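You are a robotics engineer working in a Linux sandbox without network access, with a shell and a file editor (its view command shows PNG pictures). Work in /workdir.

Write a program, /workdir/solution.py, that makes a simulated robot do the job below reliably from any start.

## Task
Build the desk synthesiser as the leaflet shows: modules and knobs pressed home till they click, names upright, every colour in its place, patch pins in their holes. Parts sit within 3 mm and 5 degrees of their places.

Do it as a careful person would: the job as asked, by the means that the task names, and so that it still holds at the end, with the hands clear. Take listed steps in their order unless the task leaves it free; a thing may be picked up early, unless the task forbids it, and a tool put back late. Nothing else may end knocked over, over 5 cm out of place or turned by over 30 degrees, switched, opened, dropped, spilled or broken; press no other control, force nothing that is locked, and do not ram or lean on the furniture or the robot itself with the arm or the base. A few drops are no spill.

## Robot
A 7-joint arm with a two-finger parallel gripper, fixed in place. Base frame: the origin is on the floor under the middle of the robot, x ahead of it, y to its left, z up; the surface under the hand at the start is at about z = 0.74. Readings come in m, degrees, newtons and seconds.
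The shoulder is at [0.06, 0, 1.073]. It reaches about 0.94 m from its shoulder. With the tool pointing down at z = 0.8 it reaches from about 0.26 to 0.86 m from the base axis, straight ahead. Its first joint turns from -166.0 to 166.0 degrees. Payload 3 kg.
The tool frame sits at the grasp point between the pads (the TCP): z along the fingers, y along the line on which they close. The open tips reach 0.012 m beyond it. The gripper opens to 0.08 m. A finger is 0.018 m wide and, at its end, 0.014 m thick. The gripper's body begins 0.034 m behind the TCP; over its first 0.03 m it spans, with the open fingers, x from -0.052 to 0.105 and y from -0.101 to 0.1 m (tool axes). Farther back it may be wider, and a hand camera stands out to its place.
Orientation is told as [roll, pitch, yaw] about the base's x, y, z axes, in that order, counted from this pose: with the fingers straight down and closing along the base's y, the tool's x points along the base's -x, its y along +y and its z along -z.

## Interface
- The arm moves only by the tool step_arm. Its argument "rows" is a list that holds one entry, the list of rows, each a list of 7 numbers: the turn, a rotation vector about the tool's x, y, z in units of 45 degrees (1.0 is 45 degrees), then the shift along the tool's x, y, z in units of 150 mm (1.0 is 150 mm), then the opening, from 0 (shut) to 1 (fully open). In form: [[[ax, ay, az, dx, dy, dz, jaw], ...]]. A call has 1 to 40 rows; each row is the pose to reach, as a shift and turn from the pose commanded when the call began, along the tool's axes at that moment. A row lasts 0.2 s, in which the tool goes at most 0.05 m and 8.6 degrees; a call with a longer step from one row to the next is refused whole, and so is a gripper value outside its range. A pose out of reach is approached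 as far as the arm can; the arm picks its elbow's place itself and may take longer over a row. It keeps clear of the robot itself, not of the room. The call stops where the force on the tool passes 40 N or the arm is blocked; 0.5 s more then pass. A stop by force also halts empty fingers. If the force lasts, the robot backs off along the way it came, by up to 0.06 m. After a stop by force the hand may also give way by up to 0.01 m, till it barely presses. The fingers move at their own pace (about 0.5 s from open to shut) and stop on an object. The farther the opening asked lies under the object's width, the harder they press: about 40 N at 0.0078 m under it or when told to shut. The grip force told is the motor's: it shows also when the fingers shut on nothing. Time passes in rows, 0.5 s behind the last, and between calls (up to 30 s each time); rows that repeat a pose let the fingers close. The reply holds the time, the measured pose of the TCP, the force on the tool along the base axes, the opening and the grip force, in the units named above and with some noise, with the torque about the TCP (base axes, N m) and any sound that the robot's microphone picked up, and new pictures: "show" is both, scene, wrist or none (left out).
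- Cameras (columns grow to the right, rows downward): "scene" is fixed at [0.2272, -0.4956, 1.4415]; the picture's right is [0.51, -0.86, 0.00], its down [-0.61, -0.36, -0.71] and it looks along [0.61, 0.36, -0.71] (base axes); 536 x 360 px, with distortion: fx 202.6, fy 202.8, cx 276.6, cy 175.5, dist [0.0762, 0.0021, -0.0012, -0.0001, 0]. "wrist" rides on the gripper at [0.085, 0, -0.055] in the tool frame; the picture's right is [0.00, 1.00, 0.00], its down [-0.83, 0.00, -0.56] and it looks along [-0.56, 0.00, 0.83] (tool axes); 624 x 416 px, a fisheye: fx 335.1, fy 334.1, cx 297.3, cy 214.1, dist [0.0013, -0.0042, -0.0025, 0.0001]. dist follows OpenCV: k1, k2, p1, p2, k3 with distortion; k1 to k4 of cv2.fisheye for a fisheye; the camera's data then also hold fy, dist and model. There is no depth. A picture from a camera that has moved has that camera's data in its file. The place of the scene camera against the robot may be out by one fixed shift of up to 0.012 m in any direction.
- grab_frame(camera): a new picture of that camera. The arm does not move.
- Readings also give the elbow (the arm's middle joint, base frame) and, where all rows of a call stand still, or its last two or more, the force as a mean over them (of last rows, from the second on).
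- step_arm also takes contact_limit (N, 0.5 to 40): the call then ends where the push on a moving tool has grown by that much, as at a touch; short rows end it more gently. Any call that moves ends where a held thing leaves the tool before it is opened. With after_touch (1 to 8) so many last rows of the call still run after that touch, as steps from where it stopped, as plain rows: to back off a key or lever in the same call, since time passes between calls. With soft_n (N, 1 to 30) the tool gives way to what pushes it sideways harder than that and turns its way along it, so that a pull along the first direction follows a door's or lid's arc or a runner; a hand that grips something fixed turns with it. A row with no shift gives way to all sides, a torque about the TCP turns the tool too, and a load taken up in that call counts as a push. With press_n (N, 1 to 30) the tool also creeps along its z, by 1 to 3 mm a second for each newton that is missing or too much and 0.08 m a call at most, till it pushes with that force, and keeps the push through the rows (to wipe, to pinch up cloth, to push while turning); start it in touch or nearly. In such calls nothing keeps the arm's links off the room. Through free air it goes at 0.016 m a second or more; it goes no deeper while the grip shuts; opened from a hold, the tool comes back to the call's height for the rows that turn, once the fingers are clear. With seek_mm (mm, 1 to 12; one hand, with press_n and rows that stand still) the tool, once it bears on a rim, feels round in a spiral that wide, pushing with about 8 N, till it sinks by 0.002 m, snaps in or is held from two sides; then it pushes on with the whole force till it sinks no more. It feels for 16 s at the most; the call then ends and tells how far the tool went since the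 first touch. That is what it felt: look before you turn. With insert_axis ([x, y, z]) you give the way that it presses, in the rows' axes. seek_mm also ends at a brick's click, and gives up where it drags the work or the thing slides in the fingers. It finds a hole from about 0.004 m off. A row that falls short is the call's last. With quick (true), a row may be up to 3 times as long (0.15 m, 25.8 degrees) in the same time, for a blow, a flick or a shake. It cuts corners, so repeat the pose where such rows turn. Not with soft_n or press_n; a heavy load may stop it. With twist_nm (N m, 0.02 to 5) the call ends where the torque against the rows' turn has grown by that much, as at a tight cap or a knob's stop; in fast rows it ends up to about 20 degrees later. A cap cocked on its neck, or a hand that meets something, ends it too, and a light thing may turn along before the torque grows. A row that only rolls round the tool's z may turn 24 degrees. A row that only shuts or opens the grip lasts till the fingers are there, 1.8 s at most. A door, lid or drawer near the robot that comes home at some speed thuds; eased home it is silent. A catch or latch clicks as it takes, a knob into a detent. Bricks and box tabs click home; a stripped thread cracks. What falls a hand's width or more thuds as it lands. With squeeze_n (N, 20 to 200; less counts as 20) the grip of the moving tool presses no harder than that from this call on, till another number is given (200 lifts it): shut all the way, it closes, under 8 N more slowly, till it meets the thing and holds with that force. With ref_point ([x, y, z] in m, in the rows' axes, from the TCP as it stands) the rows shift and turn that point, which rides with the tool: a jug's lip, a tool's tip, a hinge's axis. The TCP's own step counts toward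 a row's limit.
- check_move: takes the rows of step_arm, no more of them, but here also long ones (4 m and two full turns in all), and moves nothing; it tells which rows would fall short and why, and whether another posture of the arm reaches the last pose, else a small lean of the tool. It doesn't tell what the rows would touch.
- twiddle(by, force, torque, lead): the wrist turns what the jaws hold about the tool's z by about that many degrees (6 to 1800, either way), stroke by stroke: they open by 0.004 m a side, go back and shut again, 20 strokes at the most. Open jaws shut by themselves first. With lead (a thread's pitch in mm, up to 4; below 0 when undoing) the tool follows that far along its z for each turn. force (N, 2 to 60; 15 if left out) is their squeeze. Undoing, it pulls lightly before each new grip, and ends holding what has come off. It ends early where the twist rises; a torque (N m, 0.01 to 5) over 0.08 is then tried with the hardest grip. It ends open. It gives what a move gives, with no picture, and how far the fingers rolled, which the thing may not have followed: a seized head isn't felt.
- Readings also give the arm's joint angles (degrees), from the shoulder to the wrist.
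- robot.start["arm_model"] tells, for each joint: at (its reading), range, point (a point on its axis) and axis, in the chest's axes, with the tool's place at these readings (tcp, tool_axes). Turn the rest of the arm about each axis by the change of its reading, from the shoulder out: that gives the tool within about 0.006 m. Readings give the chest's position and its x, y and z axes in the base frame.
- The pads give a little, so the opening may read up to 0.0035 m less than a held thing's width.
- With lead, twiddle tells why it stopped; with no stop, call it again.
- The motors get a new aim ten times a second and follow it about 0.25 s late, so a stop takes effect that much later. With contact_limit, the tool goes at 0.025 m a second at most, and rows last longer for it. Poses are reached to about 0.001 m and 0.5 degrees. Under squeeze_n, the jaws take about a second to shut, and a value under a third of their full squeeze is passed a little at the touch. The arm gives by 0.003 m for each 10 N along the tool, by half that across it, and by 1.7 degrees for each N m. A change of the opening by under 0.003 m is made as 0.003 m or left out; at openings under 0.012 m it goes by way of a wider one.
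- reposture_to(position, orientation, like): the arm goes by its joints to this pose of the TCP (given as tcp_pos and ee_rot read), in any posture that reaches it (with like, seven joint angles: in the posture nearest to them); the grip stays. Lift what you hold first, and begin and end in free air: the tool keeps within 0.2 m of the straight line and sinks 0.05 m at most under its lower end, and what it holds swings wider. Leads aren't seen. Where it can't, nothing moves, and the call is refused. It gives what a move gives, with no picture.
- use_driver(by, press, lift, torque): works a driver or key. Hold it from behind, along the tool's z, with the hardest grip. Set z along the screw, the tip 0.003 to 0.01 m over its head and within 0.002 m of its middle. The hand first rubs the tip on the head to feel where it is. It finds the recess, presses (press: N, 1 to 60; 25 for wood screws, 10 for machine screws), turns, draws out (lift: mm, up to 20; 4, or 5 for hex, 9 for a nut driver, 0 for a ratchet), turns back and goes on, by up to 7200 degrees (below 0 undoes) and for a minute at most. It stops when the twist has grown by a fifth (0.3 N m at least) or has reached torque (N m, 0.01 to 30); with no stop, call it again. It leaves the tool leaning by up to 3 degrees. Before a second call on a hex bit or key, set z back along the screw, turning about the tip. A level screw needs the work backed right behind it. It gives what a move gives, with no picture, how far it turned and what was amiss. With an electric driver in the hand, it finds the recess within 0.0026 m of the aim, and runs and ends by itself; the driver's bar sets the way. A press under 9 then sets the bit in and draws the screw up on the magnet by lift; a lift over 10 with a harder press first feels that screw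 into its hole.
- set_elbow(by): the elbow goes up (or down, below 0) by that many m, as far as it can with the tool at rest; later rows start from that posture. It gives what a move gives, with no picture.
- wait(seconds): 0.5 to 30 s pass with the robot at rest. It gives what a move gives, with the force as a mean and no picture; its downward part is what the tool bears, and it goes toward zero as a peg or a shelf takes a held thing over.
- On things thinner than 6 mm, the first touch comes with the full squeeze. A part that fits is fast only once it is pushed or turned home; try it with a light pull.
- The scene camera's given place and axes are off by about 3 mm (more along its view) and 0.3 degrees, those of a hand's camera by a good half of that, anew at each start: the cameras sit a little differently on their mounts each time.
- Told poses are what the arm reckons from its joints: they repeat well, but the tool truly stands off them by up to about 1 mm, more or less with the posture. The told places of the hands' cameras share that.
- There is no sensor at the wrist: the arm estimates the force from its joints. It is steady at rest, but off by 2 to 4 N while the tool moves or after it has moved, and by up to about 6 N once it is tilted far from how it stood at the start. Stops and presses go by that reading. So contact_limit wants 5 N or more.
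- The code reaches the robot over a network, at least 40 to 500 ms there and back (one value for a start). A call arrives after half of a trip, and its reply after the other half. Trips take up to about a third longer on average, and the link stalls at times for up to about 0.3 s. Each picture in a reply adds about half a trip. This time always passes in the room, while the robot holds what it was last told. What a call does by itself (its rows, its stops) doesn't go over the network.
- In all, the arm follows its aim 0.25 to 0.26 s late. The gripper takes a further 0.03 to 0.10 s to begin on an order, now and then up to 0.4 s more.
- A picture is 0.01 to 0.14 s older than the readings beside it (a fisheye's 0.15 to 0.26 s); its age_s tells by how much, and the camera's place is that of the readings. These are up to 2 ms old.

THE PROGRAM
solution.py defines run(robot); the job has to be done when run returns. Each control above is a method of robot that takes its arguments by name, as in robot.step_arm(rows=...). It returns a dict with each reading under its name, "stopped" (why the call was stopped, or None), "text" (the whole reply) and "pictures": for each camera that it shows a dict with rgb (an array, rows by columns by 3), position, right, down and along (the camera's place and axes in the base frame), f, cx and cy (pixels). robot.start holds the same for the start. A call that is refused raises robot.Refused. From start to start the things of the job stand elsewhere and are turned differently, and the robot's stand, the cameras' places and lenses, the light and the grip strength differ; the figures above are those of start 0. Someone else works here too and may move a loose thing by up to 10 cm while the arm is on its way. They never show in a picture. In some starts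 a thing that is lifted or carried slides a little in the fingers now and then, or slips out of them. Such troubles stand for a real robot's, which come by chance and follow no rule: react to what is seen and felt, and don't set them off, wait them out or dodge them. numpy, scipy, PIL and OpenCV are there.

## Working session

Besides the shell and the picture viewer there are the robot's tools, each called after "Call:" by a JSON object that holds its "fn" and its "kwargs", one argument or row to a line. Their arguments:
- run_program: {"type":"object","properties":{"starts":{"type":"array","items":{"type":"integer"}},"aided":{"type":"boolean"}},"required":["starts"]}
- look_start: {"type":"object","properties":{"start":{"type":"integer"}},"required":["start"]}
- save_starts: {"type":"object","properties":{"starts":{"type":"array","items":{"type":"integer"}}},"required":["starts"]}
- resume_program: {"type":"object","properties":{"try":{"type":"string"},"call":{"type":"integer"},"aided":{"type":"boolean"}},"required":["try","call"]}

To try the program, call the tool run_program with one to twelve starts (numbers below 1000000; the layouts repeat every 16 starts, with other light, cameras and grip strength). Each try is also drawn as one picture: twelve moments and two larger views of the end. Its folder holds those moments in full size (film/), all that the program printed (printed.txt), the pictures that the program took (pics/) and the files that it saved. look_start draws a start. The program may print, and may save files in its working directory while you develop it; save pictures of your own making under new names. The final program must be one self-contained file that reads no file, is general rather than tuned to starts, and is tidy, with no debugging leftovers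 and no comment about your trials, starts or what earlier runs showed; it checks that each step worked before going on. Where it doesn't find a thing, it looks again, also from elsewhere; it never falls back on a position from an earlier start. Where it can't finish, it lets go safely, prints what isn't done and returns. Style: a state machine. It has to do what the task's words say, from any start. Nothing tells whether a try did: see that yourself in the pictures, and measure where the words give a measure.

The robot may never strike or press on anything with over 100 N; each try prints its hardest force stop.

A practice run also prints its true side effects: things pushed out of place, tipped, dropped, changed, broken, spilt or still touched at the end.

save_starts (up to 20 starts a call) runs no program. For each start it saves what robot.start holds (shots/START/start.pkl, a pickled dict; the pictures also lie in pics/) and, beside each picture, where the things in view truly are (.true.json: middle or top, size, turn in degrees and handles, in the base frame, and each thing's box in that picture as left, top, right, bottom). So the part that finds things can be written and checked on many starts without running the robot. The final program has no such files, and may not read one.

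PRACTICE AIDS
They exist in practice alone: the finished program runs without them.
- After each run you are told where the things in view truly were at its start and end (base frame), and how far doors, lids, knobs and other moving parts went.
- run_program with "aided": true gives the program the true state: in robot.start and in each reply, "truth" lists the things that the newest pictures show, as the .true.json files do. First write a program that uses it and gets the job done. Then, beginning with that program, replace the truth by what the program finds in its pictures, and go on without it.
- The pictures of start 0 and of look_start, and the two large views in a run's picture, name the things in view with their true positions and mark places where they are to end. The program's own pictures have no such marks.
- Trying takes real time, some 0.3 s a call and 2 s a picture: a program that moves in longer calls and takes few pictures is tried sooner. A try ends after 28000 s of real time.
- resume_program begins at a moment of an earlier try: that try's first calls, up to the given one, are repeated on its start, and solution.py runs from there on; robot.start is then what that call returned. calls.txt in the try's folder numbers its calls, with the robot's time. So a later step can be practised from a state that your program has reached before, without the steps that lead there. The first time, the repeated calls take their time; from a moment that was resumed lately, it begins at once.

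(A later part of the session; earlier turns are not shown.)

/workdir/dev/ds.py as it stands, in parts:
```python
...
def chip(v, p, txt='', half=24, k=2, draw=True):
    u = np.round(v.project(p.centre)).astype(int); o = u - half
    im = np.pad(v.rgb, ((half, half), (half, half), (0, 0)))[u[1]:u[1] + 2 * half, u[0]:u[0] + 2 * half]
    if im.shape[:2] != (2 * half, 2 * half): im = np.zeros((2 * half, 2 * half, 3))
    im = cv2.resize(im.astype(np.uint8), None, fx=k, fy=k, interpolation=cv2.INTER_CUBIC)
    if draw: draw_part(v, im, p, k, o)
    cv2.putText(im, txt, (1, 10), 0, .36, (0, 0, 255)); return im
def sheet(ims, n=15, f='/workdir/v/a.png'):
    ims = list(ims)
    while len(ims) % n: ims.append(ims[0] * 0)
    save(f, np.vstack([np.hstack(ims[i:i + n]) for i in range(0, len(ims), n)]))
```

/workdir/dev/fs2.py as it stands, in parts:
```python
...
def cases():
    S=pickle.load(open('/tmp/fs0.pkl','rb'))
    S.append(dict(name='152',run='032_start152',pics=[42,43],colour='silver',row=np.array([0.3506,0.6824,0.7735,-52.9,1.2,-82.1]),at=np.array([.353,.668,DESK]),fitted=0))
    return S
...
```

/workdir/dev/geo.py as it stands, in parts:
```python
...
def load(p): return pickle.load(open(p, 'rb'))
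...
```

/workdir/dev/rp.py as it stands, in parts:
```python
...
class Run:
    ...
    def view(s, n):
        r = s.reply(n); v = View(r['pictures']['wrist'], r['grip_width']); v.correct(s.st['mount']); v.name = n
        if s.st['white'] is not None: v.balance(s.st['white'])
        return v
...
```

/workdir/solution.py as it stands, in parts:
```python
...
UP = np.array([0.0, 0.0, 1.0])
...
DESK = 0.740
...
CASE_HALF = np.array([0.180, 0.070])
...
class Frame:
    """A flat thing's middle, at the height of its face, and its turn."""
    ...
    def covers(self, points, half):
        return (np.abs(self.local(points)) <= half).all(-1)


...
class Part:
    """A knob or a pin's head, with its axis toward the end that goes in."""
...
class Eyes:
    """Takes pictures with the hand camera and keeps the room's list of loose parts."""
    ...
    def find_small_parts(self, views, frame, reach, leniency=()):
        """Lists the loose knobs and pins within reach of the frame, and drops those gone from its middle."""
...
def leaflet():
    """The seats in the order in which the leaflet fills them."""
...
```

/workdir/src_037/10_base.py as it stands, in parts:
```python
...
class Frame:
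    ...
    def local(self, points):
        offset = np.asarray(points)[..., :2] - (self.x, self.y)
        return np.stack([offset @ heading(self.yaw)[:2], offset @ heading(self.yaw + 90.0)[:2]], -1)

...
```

Call:
{"fn": "run_program", "kwargs": {
  "starts": [166,167,169,171,172,175,180,185],
  "aided": true
}}

```text
start 166: the program ran to its end; ended at 521 s after 217 calls; force stops 2, the hardest at 40 N; side effects: none; picture: runs/038_start166/film.png
truly, at the start (base frame, m): synthesiser case middle [0.443, 0.308, 0.762], turned -46.0 degrees; patch pin middle [0.722, 0.238, 0.746], turned -109.0 degrees; patch pin middle [0.785, 0.06, 0.746], turned -3.0 degrees; patch pin middle [0.719, 0.04, 0.746], turned 166.0 degrees; patch pin middle [0.673, 0.239, 0.754], turned 70.0 degrees; patch pin middle [0.799, 0.19, 0.746], turned 10.0 degrees; patch pin middle [0.625, 0.3, 0.746], turned -161.0 degrees; oscillator module middle [0.264, 0.606, 0.769], turned -45.0 degrees; filter module middle [0.21, 0.447, 0.769], turned -45.0 degrees; envelope module middle [0.211, 0.659, 0.769], turned -45.0 degrees; echo module middle [0.118, 0.541, 0.77], turned -100.0 degrees; output module middle [0.317, 0.553, 0.769], turned -45.0 degrees; round knob middle [0.616, 0.1, 0.754], turned -168.0 degrees; round knob middle [0.598, 0.053, 0.754], turned 45.0 degrees; round knob middle [0.527, -0.016, 0.748], turned 57.0 degrees; round knob middle [0.447, 0.096, 0.748], turned -146.0 degrees
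truly, at the end (base frame, m): synthesiser case middle [0.442, 0.307, 0.762], turned -45.0 degrees; patch pin middle [0.722, 0.238, 0.746], turned -109.0 degrees; patch pin middle [0.785, 0.06, 0.746], turned -3.0 degrees; patch pin middle [0.719, 0.04, 0.746], turned 166.0 degrees; patch pin middle [0.673, 0.24, 0.754], turned 70.0 degrees; patch pin middle [0.799, 0.19, 0.746], turned 10.0 degrees; patch pin middle [0.625, 0.3, 0.746], turned -161.0 degrees; oscillator module middle [0.342, 0.408, 0.777], turned -45.0 degrees; filter module middle [0.375, 0.375, 0.777], turned -46.0 degrees; envelope module middle [0.407, 0.343, 0.777], turned -45.0 degrees; echo module middle [0.439, 0.31, 0.777], turned -46.0 degrees; output module middle [0.471, 0.277, 0.777], turned -46.0 degrees; round knob middle [0.616, 0.1, 0.754], turned -168.0 degrees; round knob middle [0.449, 0.236, 0.791], turned 45.0 degrees; round knob middle [0.526, 0.271, 0.788], turned 57.0 degrees; round knob middle [0.575, 0.258, 0.788], turned -146.0 degrees
black [ 0.056 -0.045]; cream [0.085 0.036]; black [0.06 0.01]; black [0.128 0.06 ]; cream [-0.139 -0.02 ]; cream [ 0.095 -0.003];

start 167: the program ran to its end; ended at 569 s after 244 calls; force stops 0; side effects: none; picture: runs/038_start167/film.png
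truly, at the start (base frame, m): synthesiser case middle [0.309, 0.431, 0.762], turned 51.0 degrees; patch pin middle [0.581, 0.285, 0.752], turned 135.0 degrees; patch pin middle [0.66, 0.068, 0.746], turned 122.0 degrees; patch pin middle [0.658, 0.142, 0.756], turned 151.0 degrees; patch pin middle [0.546, 0.396, 0.746], turned -8.0 degrees; patch pin middle [0.679, 0.205, 0.764], turned -45.0 degrees; patch pin middle [0.506, 0.367, 0.746], turned 136.0 degrees; oscillator module middle [0.202, 0.7, 0.769], turned -44.0 degrees; filter module middle [0.151, 0.54, 0.769], turned -44.0 degrees; envelope module middle [0.148, 0.752, 0.769], turned -44.0 degrees; echo module middle [0.042, 0.622, 0.769], turned -41.0 degrees; output module middle [0.256, 0.647, 0.769], turned -44.0 degrees; round knob middle [0.446, 0.098, 0.754], turned 29.0 degrees; round knob middle [0.532, 0.036, 0.754], turned 163.0 degrees; round knob middle [0.732, 0.17, 0.748], turned 37.0 degrees; round knob middle [0.451, 0.219, 0.748], turned -6.0 degrees
truly, at the end (base frame, m): synthesiser case middle [0.309, 0.43, 0.762], turned 51.0 degrees; patch pin middle [0.581, 0.285, 0.752], turned 135.0 degrees; patch pin middle [0.66, 0.068, 0.746], turned 122.0 degrees; patch pin middle [0.658, 0.142, 0.756], turned 151.0 degrees; patch pin middle [0.546, 0.396, 0.746], turned -8.0 degrees; patch pin middle [0.679, 0.205, 0.764], turned -45.0 degrees; patch pin middle [0.506, 0.367, 0.746], turned 136.0 degrees; oscillator module middle [0.22, 0.319, 0.777], turned 51.0 degrees; filter module middle [0.249, 0.355, 0.777], turned 51.0 degrees; envelope module middle [0.278, 0.391, 0.777], turned 51.0 degrees; echo module middle [0.306, 0.427, 0.777], turned 51.0 degrees; output module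 middle [0.335, 0.463, 0.777], turned 51.0 degrees; round knob middle [0.446, 0.098, 0.754], turned 29.0 degrees; round knob middle [0.364, 0.461, 0.791], turned 169.0 degrees; round knob middle [0.387, 0.549, 0.788], turned -55.0 degrees; round knob middle [0.348, 0.578, 0.788], turned 1.0 degrees
black [ 0.059 -0.024]; cream [0.146 0.013]; black [0.027 0.008]; black [0.143 0.06 ]; cream [ 0.1   -0.022]; cream [0.099 0.026];

start 169: the program ran to its end; ended at 632 s after 252 calls; force stops 0; side effects: none; picture: runs/038_start169/film.png
truly, at the start (base frame, m): synthesiser case middle [0.685, -0.069, 0.762], turned 8.0 degrees; patch pin middle [0.836, -0.379, 0.746], turned -9.0 degrees; patch pin middle [0.725, -0.385, 0.764], turned -90.0 degrees; patch pin middle [0.665, -0.454, 0.746], turned -87.0 degrees; patch pin middle [0.86, -0.269, 0.746], turned -92.0 degrees; patch pin middle [0.655, -0.318, 0.752], turned -172.0 degrees; patch pin middle [0.8, -0.332, 0.752], turned -6.0 degrees; oscillator module middle [0.74, 0.295, 0.769], turned -90.0 degrees; filter module middle [0.653, 0.094, 0.763], turned 124.0 degrees; envelope module middle [0.74, 0.37, 0.769], turned -90.0 degrees; echo module middle [0.585, 0.346, 0.769], turned -88.0 degrees; output module middle [0.74, 0.22, 0.769], turned -90.0 degrees; round knob middle [0.61, -0.204, 0.748], turned 7.0 degrees; round knob middle [0.627, -0.355, 0.754], turned -171.0 degrees; round knob middle [0.56, -0.385, 0.754], turned 0.0 degrees; round knob middle [0.535, -0.203, 0.748], turned -7.0 degrees
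truly, at the end (base frame, m): synthesiser case middle [0.685, -0.069, 0.762], turned 8.0 degrees; patch pin middle [0.836, -0.379, 0.746], turned -9.0 degrees; patch pin middle [0.725, -0.385, 0.764], turned -90.0 degrees; patch pin middle [0.665, -0.454, 0.746], turned -87.0 degrees; patch pin middle [0.86, -0.269, 0.746], turned -92.0 degrees; patch pin middle [0.655, -0.318, 0.752], turned -172.0 degrees; patch pin middle [0.8, -0.332, 0.752], turned -6.0 degrees; oscillator module middle [0.544, -0.088, 0.777], turned 8.0 degrees; filter module middle [0.59, -0.082, 0.777], turned 8.0 degrees; envelope module middle [0.635, -0.076, 0.777], turned 8.0 degrees; echo module middle [0.681, -0.07, 0.777], turned 8.0 degrees; output module middle [0.727, -0.064, 0.777], turned 8.0 degrees; round knob middle [0.61, -0.204, 0.748], turned 7.0 degrees; round knob middle [0.744, -0.099, 0.791], turned 152.0 degrees; round knob middle [0.815, -0.1, 0.788], turned -10.0 degrees; round knob middle [0.716, -0.098, 0.79], turned 19.0 degrees
black [ 0.055 -0.037]; cream [0.101 0.042]; black [0.021 0.029]; black [ 0.029 -0.01 ]; cream [ 0.126 -0.048]; cream [0.146 0.031];

start 171: the program ran to its end; ended at 579 s after 222 calls; force stops 2, the hardest at 40 N; side effects: none; picture: runs/038_start171/film.png
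truly, at the start (base frame, m): synthesiser case middle [0.576, 0.377, 0.762], turned 52.0 degrees; patch pin middle [0.761, 0.342, 0.746], turned -163.0 degrees; patch pin middle [0.857, 0.116, 0.752], turned -136.0 degrees; patch pin middle [0.836, 0.144, 0.752], turned 49.0 degrees; patch pin middle [0.772, 0.222, 0.746], turned 142.0 degrees; patch pin middle [0.809, 0.076, 0.752], turned -60.0 degrees; patch pin middle [0.779, 0.288, 0.746], turned -112.0 degrees; oscillator module middle [0.448, 0.641, 0.769], turned -35.0 degrees; filter module middle [0.422, 0.475, 0.769], turned -35.0 degrees; envelope module middle [0.386, 0.684, 0.769], turned -35.0 degrees; echo module middle [0.332, 0.543, 0.769], turned -122.0 degrees; output module middle [0.509, 0.598, 0.769], turned -35.0 degrees; round knob middle [0.698, 0.199, 0.748], turned 35.0 degrees; round knob middle [0.774, 0.088, 0.754], turned 45.0 degrees; round knob middle [0.772, -0.011, 0.754], turned -35.0 degrees; round knob middle [0.812, 0.175, 0.754], turned 145.0 degrees
truly, at the end (base frame, m): synthesiser case middle [0.576, 0.377, 0.762], turned 52.0 degrees; patch pin middle [0.761, 0.342, 0.746], turned -163.0 degrees; patch pin middle [0.857, 0.116, 0.752], turned -136.0 degrees; patch pin middle [0.836, 0.144, 0.752], turned 49.0 degrees; patch pin middle [0.772, 0.222, 0.746], turned 142.0 degrees; patch pin middle [0.809, 0.076, 0.752], turned -60.0 degrees; patch pin middle [0.779, 0.288, 0.746], turned -112.0 degrees; oscillator module middle [0.488, 0.266, 0.777], turned 52.0 degrees; filter module middle [0.516, 0.302, 0.777], turned 51.0 degrees; envelope module middle [0.545, 0.338, 0.777], turned 51.0 degrees; echo module middle [0.574, 0.374, 0.777], turned 52.0 degrees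; output module middle [0.602, 0.41, 0.777], turned 52.0 degrees; round knob middle [0.698, 0.199, 0.748], turned 35.0 degrees; round knob middle [0.612, 0.419, 0.791], turned 51.0 degrees; round knob middle [0.65, 0.446, 0.788], turned 1.0 degrees; round knob middle [0.577, 0.448, 0.791], turned 107.0 degrees
black [ 0.059 -0.001]; cream [0.099 0.04 ]; black [0.148 0.06 ]; black [0.056 0.044]; cream [ 0.098 -0.015]; cream [-0.128  0.04 ];

start 172: the program ran to its end; ended at 598 s after 224 calls; force stops 1, the hardest at 40 N; side effects: none; picture: runs/038_start172/film.png
truly, at the start (base frame, m): synthesiser case middle [0.519, 0.405, 0.762], turned -46.0 degrees; patch pin middle [0.706, 0.432, 0.746], turned -73.0 degrees; patch pin middle [0.823, 0.123, 0.756], turned -75.0 degrees; patch pin middle [0.75, 0.205, 0.764], turned -45.0 degrees; patch pin middle [0.803, 0.324, 0.746], turned 25.0 degrees; patch pin middle [0.82, 0.278, 0.746], turned 17.0 degrees; oscillator module middle [0.32, 0.671, 0.769], turned -46.0 degrees; filter module middle [0.265, 0.513, 0.769], turned -46.0 degrees; envelope module middle [0.268, 0.725, 0.769], turned -46.0 degrees; echo module middle [0.203, 0.598, 0.769], turned -139.0 degrees; output module middle [0.373, 0.618, 0.769], turned -46.0 degrees; round knob middle [0.562, 0.197, 0.748], turned 57.0 degrees; round knob middle [0.666, 0.137, 0.754], turned 129.0 degrees; round knob middle [0.669, 0.022, 0.754], turned -44.0 degrees; round knob middle [0.627, 0.215, 0.748], turned 27.0 degrees; round knob middle [0.633, 0.088, 0.754], turned 45.0 degrees
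truly, at the end (base frame, m): synthesiser case middle [0.519, 0.405, 0.762], turned -46.0 degrees; patch pin middle [0.823, 0.123, 0.756], turned -75.0 degrees; patch pin middle [0.75, 0.205, 0.764], turned -45.0 degrees; patch pin middle [0.803, 0.324, 0.746], turned 25.0 degrees; patch pin middle [0.856, 0.204, 0.752], turned -44.0 degrees; patch pin middle [0.82, 0.278, 0.746], turned 17.0 degrees; oscillator module middle [0.421, 0.507, 0.777], turned -46.0 degrees; filter module middle [0.453, 0.474, 0.777], turned -46.0 degrees; envelope module middle [0.485, 0.441, 0.777], turned -46.0 degrees; echo module middle [0.516, 0.408, 0.777], turned -46.0 degrees; output module middle [0.548, 0.374, 0.777], turned -46.0 degrees; round knob middle [0.562, 0.197, 0.748], turned 57.0 degrees; round knob middle [0.536, 0.39, 0.791], turned 128.0 degrees; round knob middle [0.445, 0.512, 0.791], turned -90.0 degrees; round knob middle [0.635, 0.414, 0.748], turned -45.0 degrees; round knob middle [0.524, 0.335, 0.791], turned 44.0 degrees
black [0.075 0.06 ]; cream [ 0.079 -0.011]; black [0.022 0.   ]; black [ 0.055 -0.044]; cream [-0.128  0.022]; cream [0.154 0.029];

start 175: the program ran to its end; ended at 506 s after 217 calls; force stops 0; side effects: none; picture: runs/038_start175/film.png
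truly, at the start (base frame, m): synthesiser case middle [0.64, -0.135, 0.762], turned -90.0 degrees; patch pin middle [0.626, -0.513, 0.754], turned -165.0 degrees; patch pin middle [0.648, -0.437, 0.752], turned 162.0 degrees; patch pin middle [0.751, -0.31, 0.746], turned -127.0 degrees; patch pin middle [0.774, -0.498, 0.756], turned 97.0 degrees; patch pin middle [0.831, -0.32, 0.746], turned 36.0 degrees; oscillator module middle [0.69, 0.195, 0.769], turned -90.0 degrees; filter module middle [0.54, 0.12, 0.769], turned -90.0 degrees; envelope module middle [0.69, 0.27, 0.769], turned -90.0 degrees; echo module middle [0.54, 0.27, 0.769], turned -90.0 degrees; output module middle [0.69, 0.12, 0.769], turned -90.0 degrees; round knob middle [0.574, -0.373, 0.754], turned -132.0 degrees; round knob middle [0.56, -0.435, 0.754], turned 0.0 degrees; round knob middle [0.503, -0.456, 0.754], turned -80.0 degrees; round knob middle [0.459, -0.301, 0.748], turned 29.0 degrees; round knob middle [0.491, -0.421, 0.754], turned 73.0 degrees
truly, at the end (base frame, m): synthesiser case middle [0.64, -0.135, 0.762], turned -90.0 degrees; patch pin middle [0.743, -0.24, 0.746], turned -33.0 degrees; patch pin middle [0.626, -0.513, 0.754], turned -165.0 degrees; patch pin middle [0.648, -0.437, 0.752], turned 162.0 degrees; patch pin middle [0.751, -0.31, 0.746], turned -127.0 degrees; patch pin middle [0.774, -0.498, 0.756], turned 97.0 degrees; patch pin middle [0.831, -0.32, 0.746], turned 36.0 degrees; oscillator module middle [0.64, 0.007, 0.777], turned -90.0 degrees; filter module middle [0.64, -0.039, 0.777], turned -90.0 degrees; envelope module middle [0.64, -0.085, 0.777], turned -90.0 degrees; echo module middle [0.64, -0.131, 0.777], turned -90.0 degrees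; output module middle [0.64, -0.177, 0.777], turned -90.0 degrees; round knob middle [0.574, -0.373, 0.754], turned -132.0 degrees; round knob middle [0.635, -0.163, 0.791], turned 0.0 degrees; round knob middle [0.614, -0.222, 0.788], turned -79.0 degrees; round knob middle [0.7, -0.233, 0.788], turned 28.0 degrees
black [ 0.028 -0.005]; cream [0.075 0.014]; black [0.099 0.06 ]; black [0.157 0.06 ]; cream [-0.154  0.   ]; cream [ 0.087 -0.026];

start 180: the program ran to its end; ended at 499 s after 202 calls; force stops 0; side effects: none; picture: runs/038_start180/film.png
truly, at the start (base frame, m): synthesiser case middle [0.494, 0.369, 0.762], turned -44.0 degrees; patch pin middle [0.718, 0.28, 0.752], turned 135.0 degrees; patch pin middle [0.788, 0.076, 0.746], turned -144.0 degrees; patch pin middle [0.73, 0.173, 0.752], turned 57.0 degrees; patch pin middle [0.707, 0.445, 0.746], turned 37.0 degrees; patch pin middle [0.848, 0.213, 0.752], turned 37.0 degrees; patch pin middle [0.733, 0.327, 0.756], turned -146.0 degrees; oscillator module middle [0.315, 0.661, 0.769], turned -45.0 degrees; filter module middle [0.262, 0.502, 0.769], turned -45.0 degrees; envelope module middle [0.262, 0.714, 0.769], turned -45.0 degrees; echo module middle [0.161, 0.571, 0.769], turned 14.0 degrees; output module middle [0.368, 0.608, 0.769], turned -45.0 degrees; round knob middle [0.646, 0.204, 0.754], turned -10.0 degrees; round knob middle [0.668, 0.124, 0.754], turned 45.0 degrees; round knob middle [0.672, 0.068, 0.754], turned 88.0 degrees; round knob middle [0.504, 0.182, 0.748], turned 170.0 degrees
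truly, at the end (base frame, m): synthesiser case middle [0.494, 0.369, 0.762], turned -44.0 degrees; patch pin middle [0.718, 0.28, 0.752], turned 135.0 degrees; patch pin middle [0.788, 0.076, 0.746], turned -144.0 degrees; patch pin middle [0.73, 0.173, 0.752], turned 57.0 degrees; patch pin middle [0.707, 0.445, 0.746], turned 37.0 degrees; patch pin middle [0.848, 0.213, 0.752], turned 37.0 degrees; patch pin middle [0.733, 0.327, 0.756], turned -146.0 degrees; oscillator module middle [0.392, 0.467, 0.777], turned -44.0 degrees; filter module middle [0.425, 0.435, 0.777], turned -44.0 degrees; envelope module middle [0.458, 0.403, 0.777], turned -44.0 degrees; echo module middle [0.491, 0.372, 0.777], turned -44.0 degrees; output module middle [0.525, 0.34, 0.777], turned -44.0 degrees; round knob middle [0.646, 0.204, 0.754], turned -10.0 degrees; round knob middle [0.643, 0.306, 0.788], turned 46.0 degrees; round knob middle [0.577, 0.241, 0.788], turned 89.0 degrees; round knob middle [0.611, 0.391, 0.748], turned 168.0 degrees
black [ 0.046 -0.056]; cream [0.102 0.025]; black [0.153 0.06 ]; black [0.039 0.015]; cream [ 0.148 -0.035]; cream [0.076 0.001];

start 185: the program ran to its end; ended at 573 s after 221 calls; force stops 0; side effects: none; picture: runs/038_start185/film.png
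truly, at the start (base frame, m): synthesiser case middle [0.685, -0.069, 0.762], turned 8.0 degrees; patch pin middle [0.836, -0.379, 0.746], turned -9.0 degrees; patch pin middle [0.725, -0.385, 0.764], turned -90.0 degrees; patch pin middle [0.665, -0.454, 0.746], turned -87.0 degrees; patch pin middle [0.86, -0.269, 0.746], turned -92.0 degrees; patch pin middle [0.655, -0.318, 0.752], turned -172.0 degrees; patch pin middle [0.8, -0.332, 0.752], turned -6.0 degrees; oscillator module middle [0.74, 0.295, 0.769], turned -90.0 degrees; filter module middle [0.653, 0.094, 0.763], turned 124.0 degrees; envelope module middle [0.74, 0.37, 0.769], turned -90.0 degrees; echo module middle [0.585, 0.346, 0.769], turned -88.0 degrees; output module middle [0.74, 0.22, 0.769], turned -90.0 degrees; round knob middle [0.61, -0.204, 0.748], turned 7.0 degrees; round knob middle [0.627, -0.355, 0.754], turned -171.0 degrees; round knob middle [0.56, -0.385, 0.754], turned 0.0 degrees; round knob middle [0.535, -0.203, 0.748], turned -7.0 degrees
truly, at the end (base frame, m): synthesiser case middle [0.685, -0.069, 0.762], turned 8.0 degrees; patch pin middle [0.836, -0.379, 0.746], turned -9.0 degrees; patch pin middle [0.725, -0.385, 0.764], turned -90.0 degrees; patch pin middle [0.665, -0.454, 0.746], turned -87.0 degrees; patch pin middle [0.86, -0.269, 0.746], turned -92.0 degrees; patch pin middle [0.653, -0.318, 0.752], turned -172.0 degrees; patch pin middle [0.798, -0.332, 0.752], turned -6.0 degrees; oscillator module middle [0.544, -0.088, 0.777], turned 8.0 degrees; filter module middle [0.59, -0.082, 0.777], turned 8.0 degrees; envelope module middle [0.635, -0.076, 0.777], turned 8.0 degrees; echo module middle [0.681, -0.07, 0.777], turned 8.0 degrees; output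 module middle [0.726, -0.064, 0.777], turned 8.0 degrees; round knob middle [0.61, -0.204, 0.748], turned 7.0 degrees; round knob middle [0.598, -0.345, 0.754], turned 82.0 degrees; round knob middle [0.731, -0.454, 0.748], turned 148.0 degrees; round knob middle [0.583, -0.32, 0.754], turned -10.0 degrees
black [ 0.066 -0.052]; cream [ 0.157 -0.004]; black [ 0.028 -0.057]; black [ 0.022 -0.007]; cream [0.111 0.007];
```

```bash
cd /workdir && cp dev/final_037.py solution.py && nproc && cd dev && cat > kd.py <<'E'
"""Knob-drop data: cases() gives (name, colour, pairs of views, room, drop place, true knobs on the case)."""
from rp import *
def load_run(s):
    R = Run(f'038_start{s}'); out = []
    for k, d in enumerate(pickle.load(open(R.d + 'drops.pkl', 'rb'))):
        ns = [n for n in R.pics if d['calls'][0] <= n <= d['calls'][1]]
        ns = [n for i, n in enumerate(ns) if not (n + 1 < len(R.calls) and R.calls[n + 1][0] == 'set_elbow')]
        assert len(ns) == 6, (s, k, ns)
        V = [R.view(n) for n in ns]
        room = R.room(); room.case = Frame(*d['case']); room.fitted = leaflet()[:5]
        true = {tuple(np.round(t['centre'], 3)): t for T in d['truths'] if T for t in T if t['name'] == 'round knob' and room.case.covers(np.array(t['centre']), CASE_HALF + .01)}
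        out.append(dict(name=f'{s}.{k}', colour=d['colour'], pairs=[V[0:2], V[2:4], V[4:6]], room=room, at=d['at'], true=list(true.values()), K=R.K))
    return out
STARTS = [166, 167, 169, 171, 172, 175, 180, 185]
def eyes_of(c):
    e = Eyes.__new__(Eyes); e.room = c['room']; e.room.loose = []; e.kinematics = c['K']; return e
E
cat > k1.py <<'E'
from kd import *
from multiprocessing import Pool
def one(s):
    rows = []
    for c in load_run(s):
        ims = []
        for j, V in enumerate(c['pairs']):
            e = eyes_of(c); centre = np.append(c['at'][:2], DESK + .049)
            e.find_small_parts(V, Frame(*centre, 0.), 0.06, {c['colour']: .005})
            P = [p for p in e.room.loose if p.colour == c['colour'] and np.linalg.norm((p.centre - centre)[:2]) < .03]
            p = min(P, key=lambda p: np.linalg.norm(p.centre - centre)) if P else Part('knob', c['colour'], centre, UP)
            ims.append(chip(V[0], p, f"{c['name']} {p.quality:.2f}", 36, 2, bool(P)))
        rows.append((c['colour'], ims))
    return rows
if __name__ == '__main__':
    with Pool(4) as pool: rows = sum(pool.map(one, STARTS), [])
    sheet([im for c, ims in rows if c == 'cream' for im in ims], 9, '/workdir/v/a.png')
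    sheet([im for c, ims in rows if c == 'black' for im in ims], 9, '/workdir/v/b.png')
E
time python3 k1.py; python3 -c "
from kd import *
print(load_run(167)[1]['true'])"
```

```text
2
[{'name': 'round knob', 'centre': [0.364, 0.461, 0.791], 'size': [0.016, 0.016, 0.017], 'yaw': 169.0, 'tilt': 0, 'foot_top_z': [0.782, 0.799]}, {'name': 'round knob', 'centre': [0.387, 0.549, 0.788], 'size': [0.016, 0.016, 0.017], 'yaw': -55.0, 'tilt': 0, 'foot_top_z': [0.78, 0.797]}]
real	1m4.721s
user	2m5.422s
sys	0m1.377s
```

View /workdir/v/a.png

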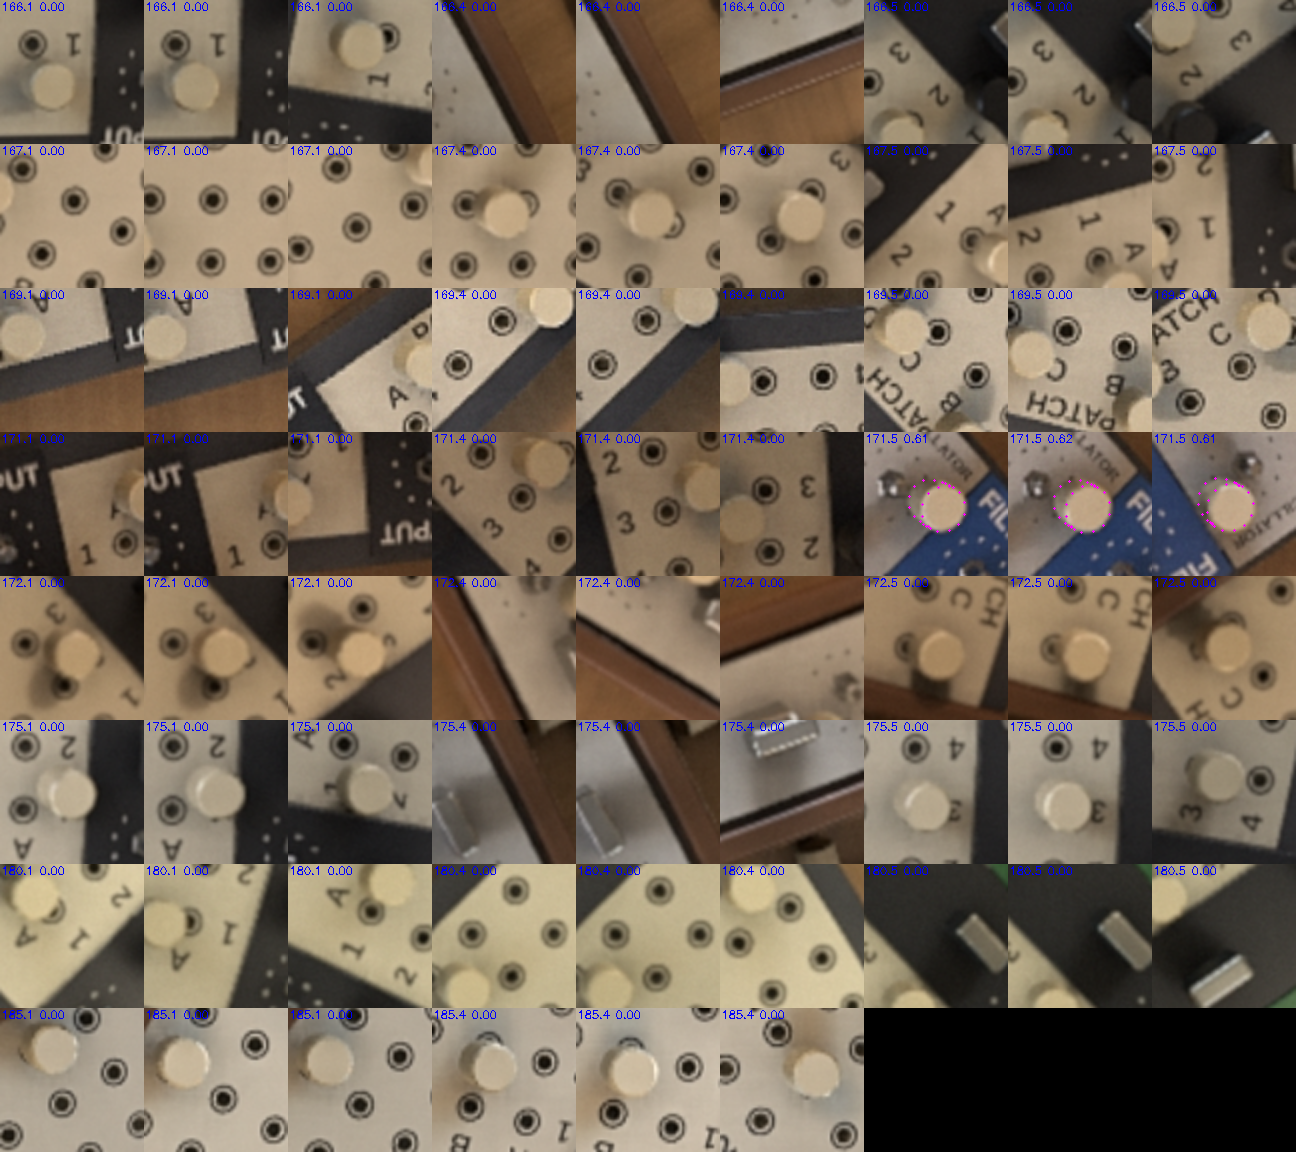

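View /workdir/v/b.png

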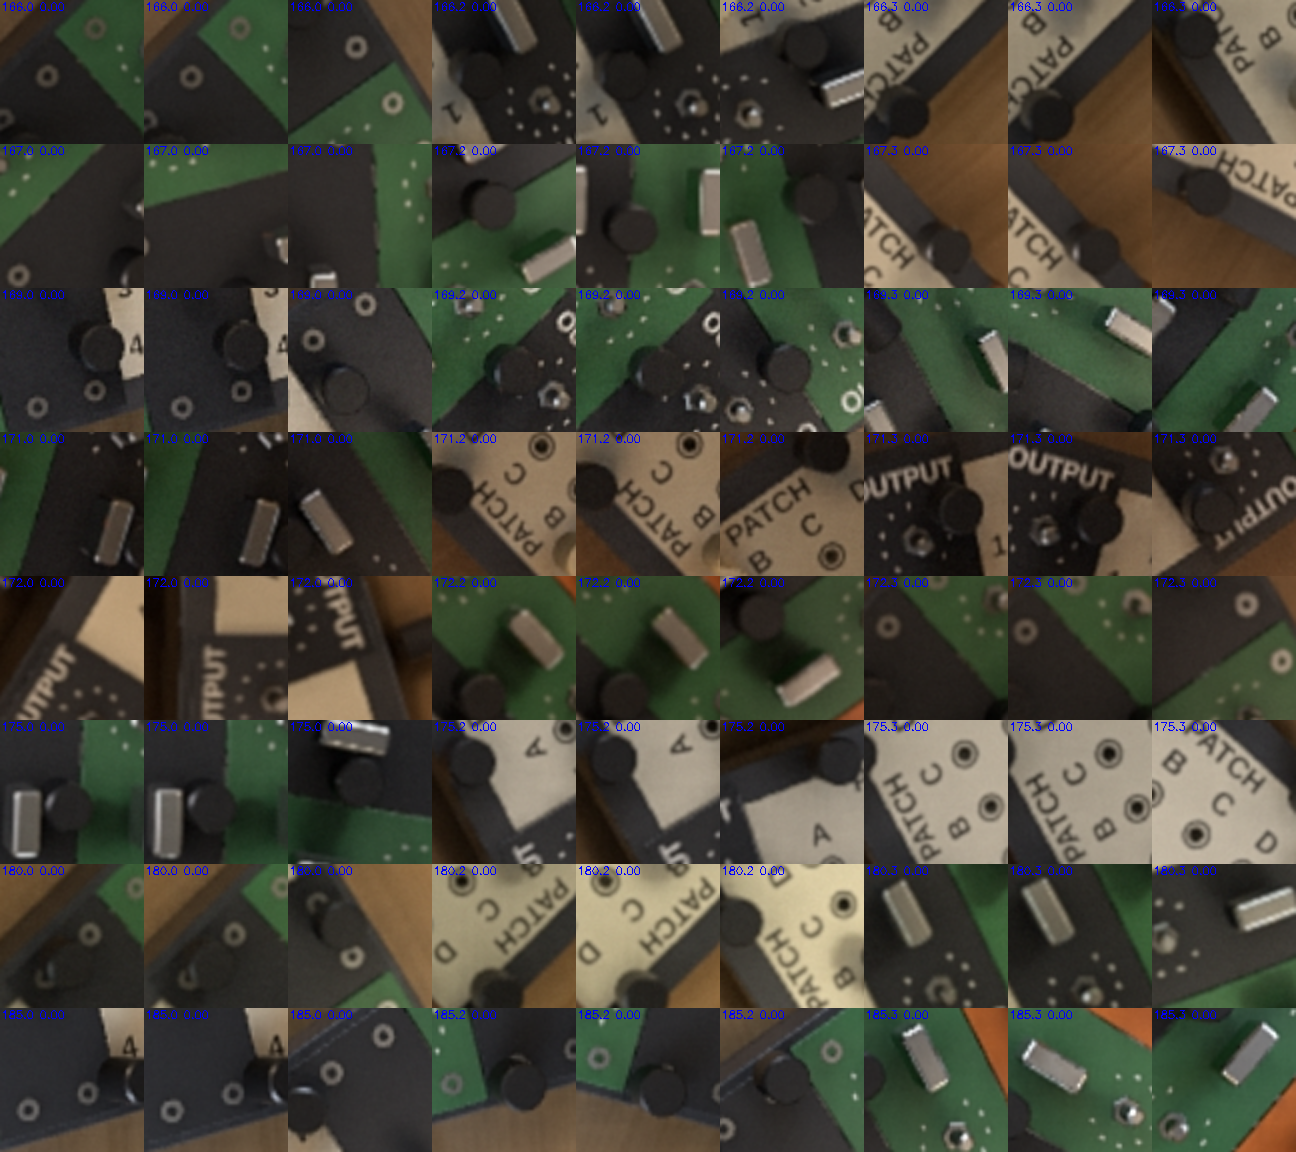

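```bash
cd /workdir/dev && sed -n '/^class Seat/,/^$/p;/^def lattice/,/^$/p;/^def spread/,/^$/p' ../src/*.py && grep -n "class Frame" -A 40 ../src/10_base.py | head -70 && grep -n "class Seat" -A 28 ../src/45_plan.py ../src/48_hand.py ../src/50_job.py | cut -c1-150; sed -n 40,62p ../src/10_base.py
cat > kcache.py <<'E'
from kd import *
C = sum((load_run(s) for s in STARTS), [])
for c in C:
    print(c['name'], c['colour'], c['room'].case.local(c['at']).round(3), [(c['room'].case.local(np.array(t['centre'])).round(3).tolist(), t['tilt']) for t in c['true']])
E
python3 kcache.py
```

```text
def lattice(*axes):
    """All combinations of the values, one to a row."""
    return np.stack(np.meshgrid(*axes, indexing='ij'), -1).reshape(-1, len(axes))

def spread(poses, points):
    """Flat points of a thing's frame in the room, for poses given as rows of x, y, z, yaw."""
    poses = np.asarray(poses, float)[..., None, :]
    points = np.asarray(points, float)
    return (poses[..., :3] + points[..., :1] * heading(poses[..., 3])
            + points[..., 1:2] * heading(poses[..., 3] + 90.0))

class Seat:
    """A place in the case's frame and the part that belongs there."""
    name: str
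    kind: str
    colour: str
    x: float
    y: float
    base: 'Seat' = None
    tries: int = 0

125:class Frame:
126-    """A flat thing's middle, at the height of its face, and its turn."""
127-    x: float
128-    y: float
129-    z: float
130-    yaw: float
131-
132-    @property
133-    def row(self):
134-        return np.array([self.x, self.y, self.z, self.yaw])
135-
136-    def at(self, x=0.0, y=0.0, z=None):
137-        point = spread(self.row, [(x, y)])[0]
138-        return point if z is None else np.append(point[:2], z)
139-
140-    def local(self, points):
141-        offset = np.asarray(points)[..., :2] - (self.x, self.y)
142-        return np.stack([offset @ heading(self.yaw)[:2], offset @ heading(self.yaw + 90.0)[:2]], -1)
143-
144-    def box(self, half, x=0.0, y=0.0):
145-        return spread(self.row, np.array([(-1, -1), (1, -1), (1, 1), (-1, 1)]) * half + (x, y))
146-
147-    def covers(self, points, half):
148-        return (np.abs(self.local(points)) <= half).all(-1)
../src/45_plan.py:13:class Seat:
../src/45_plan.py-14-    """A place in the case's frame and the part that belongs there."""
../src/45_plan.py-15-    name: str
../src/45_plan.py-16-    kind: str
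../src/45_plan.py-17-    colour: str
../src/45_plan.py-18-    x: float
../src/45_plan.py-19-    y: float
../src/45_plan.py-20-    base: 'Seat' = None
../src/45_plan.py-21-    tries: int = 0
../src/45_plan.py-22-
../src/45_plan.py-23-    def part(self, case):
../src/45_plan.py-24-        """The part as it sits when it is home."""
../src/45_plan.py-25-        z = {'module': MODULE_PANEL, 'knob': MODULE_PANEL + 0.0024 + LENGTH['knob'] / 2,
../src/45_plan.py-26-             'pin': PATCH_PANEL + LENGTH['pin'] / 2}[self.kind]
../src/45_plan.py-27-        place = (self.kind, self.colour, case.at(self.x, self.y, z), -UP)
../src/45_plan.py-28-        return Module(*place, name=heading(case.yaw + 90.0)) if self.kind == 'module' else Part(*place)
../src/45_plan.py-29-
../src/45_plan.py-30-
../src/45_plan.py-31-@dataclass
../src/45_plan.py-32-class Grasp:
../src/45_plan.py-33-    """A tool pose on a part; once it is held, offset tells how far off that pose the fingers closed."""
../src/45_plan.py-34-    pose: Pose
../src/45_plan.py-35-    opening: float
../src/45_plan.py-36-    width: float
../src/45_plan.py-37-    part: Part
../src/45_plan.py-38-    value: float
../src/45_plan.py-39-    offset: np.ndarray = None
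../src/45_plan.py-40-
../src/45_plan.py-41-    @cached_property
TAB_HALF = np.array([0.0045, 0.011])
TAB_HEIGHT = 0.018
MODULE_BOXES = np.array([[(-0.0225, -0.064, -0.002), (0.0225, 0.064, 0.0)],
                         [(-0.0195, -0.052, -0.0273), (0.0195, 0.052, -0.002)],
                         [(-0.004, -0.0102, 0.0), (0.004, 0.0102, 0.0175)]])
SHAFTS = (0.034, -0.034)
BAYS = -0.141 + 0.0455 * np.arange(5)
HOLES = np.array([(0.088 + 0.022 * column, 0.022 - 0.022 * row)
                  for column in range(4) for row in range(4)])
TRAY_HALF = np.array([0.085, 0.145])
RIM_WIDTH = 0.0035
BLOCK_HALF = np.array([0.070, 0.040])
BLOCK_Y = 0.085
BLOCK_HOLES = np.array([(x, BLOCK_Y + y) for x in (-0.05, 0.0, 0.05) for y in (-0.025, 0.025)])
RADIUS = {'knob': 0.008, 'pin': 0.006}
LENGTH = {'knob': 0.017, 'pin': 0.020}
TIP_RADIUS = 0.0023
TIP_LENGTH = 0.013

FULL_OPENING = 0.08
STRAIGHT_ELBOW = 34.0
LINK_RADIUS = 0.062

166.0 black [ 0.024 -0.051] [([0.057, -0.045], 0)]
166.1 cream [0.075 0.03 ] [([0.057, -0.045], 0), ([0.086, 0.035], 0)]
166.2 black [0.051 0.016] [([0.057, -0.045], 0), ([0.086, 0.035], 0)]
166.3 black [0.11  0.057] [([0.057, -0.045], 0), ([0.086, 0.035], 0), ([0.13, 0.06], 0)]
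166.4 cream [-0.172 -0.028] [([0.057, -0.045], 0), ([0.086, 0.035], 0), ([0.13, 0.06], 0)]
166.5 cream [ 0.069 -0.01 ] [([0.057, -0.045], 0), ([0.086, 0.035], 0), ([0.13, 0.06], 0)]
167.0 black [ 0.027 -0.027] [([0.061, -0.024], 0)]
167.1 cream [0.111 0.005] [([0.061, -0.024], 0), ([0.144, 0.012], 0)]
167.2 black [0.015 0.006] [([0.061, -0.024], 0), ([0.144, 0.012], 0)]
167.3 black [0.13  0.066] [([0.061, -0.024], 0), ([0.144, 0.012], 0), ([0.142, 0.061], 0)]
167.4 cream [ 0.1   -0.024] [([0.061, -0.024], 0), ([0.144, 0.012], 0), ([0.142, 0.061], 0)]
167.5 cream [0.069 0.018] [([0.061, -0.024], 0), ([0.144, 0.012], 0), ([0.142, 0.061], 0)]
169.0 black [ 0.045 -0.04 ] [([0.054, -0.037], 0)]
169.1 cream [0.083 0.056] [([0.054, -0.037], 0)]
169.2 black [0.018 0.03 ] [([0.054, -0.037], 0)]
169.3 black [ 0.013 -0.009] [([0.054, -0.037], 0), ([0.026, -0.032], 90)]
169.4 cream [ 0.1   -0.052] [([0.054, -0.037], 0), ([0.124, -0.048], 0), ([0.026, -0.032], 90)]
169.5 cream [0.128 0.03 ] [([0.054, -0.037], 0), ([0.124, -0.048], 0), ([0.026, -0.032], 90)]
171.0 black [0.028 0.005] [([0.055, -0.001], 0)]
171.1 cream [0.068 0.043] [([0.055, -0.001], 0)]
171.2 black [0.129 0.048] [([0.055, -0.001], 0)]
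171.3 black [0.05  0.046] [([0.055, -0.001], 0), ([0.056, 0.044], 0)]
171.4 cream [ 0.08  -0.017] [([0.055, -0.001], 0), ([0.1, -0.014], 0), ([0.056, 0.044], 0)]
171.5 cream [-0.134  0.039] [([0.055, -0.001], 0), ([0.1, -0.014], 0), ([0.056, 0.044], 0)]
172.0 black [0.061 0.058] []
172.1 cream [ 0.079 -0.011] [([0.08, -0.01], 0)]
172.2 black [ 0.005 -0.001] [([0.023, 0.002], 0), ([0.08, -0.01], 0)]
172.3 black [ 0.023 -0.039] [([0.023, 0.002], 0), ([0.054, -0.045], 0), ([0.08, -0.01], 0)]
172.4 cream [-0.163  0.02 ] [([0.023, 0.002], 0), ([-0.128, 0.021], 0), ([0.054, -0.045], 0), ([0.08, -0.01], 0)]
172.5 cream [0.151 0.03 ] [([0.023, 0.002], 0), ([-0.128, 0.021], 0), ([0.054, -0.045], 0)]
175.0 black [ 0.024 -0.008] [([0.027, -0.004], 0)]
175.1 cream [0.074 0.015] [([0.027, -0.004], 0)]
175.2 black [0.082 0.055] [([0.027, -0.004], 0), ([0.097, 0.061], 0)]
175.3 black [0.128 0.039] [([0.027, -0.004], 0), ([0.097, 0.061], 0)]
175.4 cream [-0.162  0.002] [([0.027, -0.004], 0), ([0.097, 0.061], 0), ([0.154, 0.059], 0)]
175.5 cream [ 0.082 -0.03 ] [([0.027, -0.004], 0), ([0.086, -0.025], 0), ([0.097, 0.061], 0)]
180.0 black [ 0.037 -0.06 ] [([0.046, -0.056], 0)]
180.1 cream [0.079 0.024] []
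180.2 black [0.135 0.045] [([0.152, 0.058], 0)]
180.3 black [0.037 0.015] [([0.046, -0.056], 0), ([0.152, 0.058], 0)]
180.4 cream [ 0.125 -0.037] [([0.152, 0.058], 0), ([0.149, -0.035], 0), ([0.046, -0.056], 0)]
180.5 cream [ 0.052 -0.01 ] [([0.152, 0.058], 0), ([0.149, -0.035], 0), ([0.046, -0.056], 0), ([0.1, 0.025], 0)]
185.0 black [ 0.049 -0.048] [([0.068, -0.052], 16)]
185.1 cream [ 0.142 -0.005] [([0.068, -0.052], 16)]
185.2 black [ 0.025 -0.057] [([0.068, -0.052], 16)]
185.3 black [-0.004  0.011] [([0.068, -0.052], 16), ([0.018, -0.004], 0)]
185.4 cream [0.105 0.008] [([0.068, -0.052], 16), ([0.112, 0.007], 0), ([0.018, -0.004], 0)]
```

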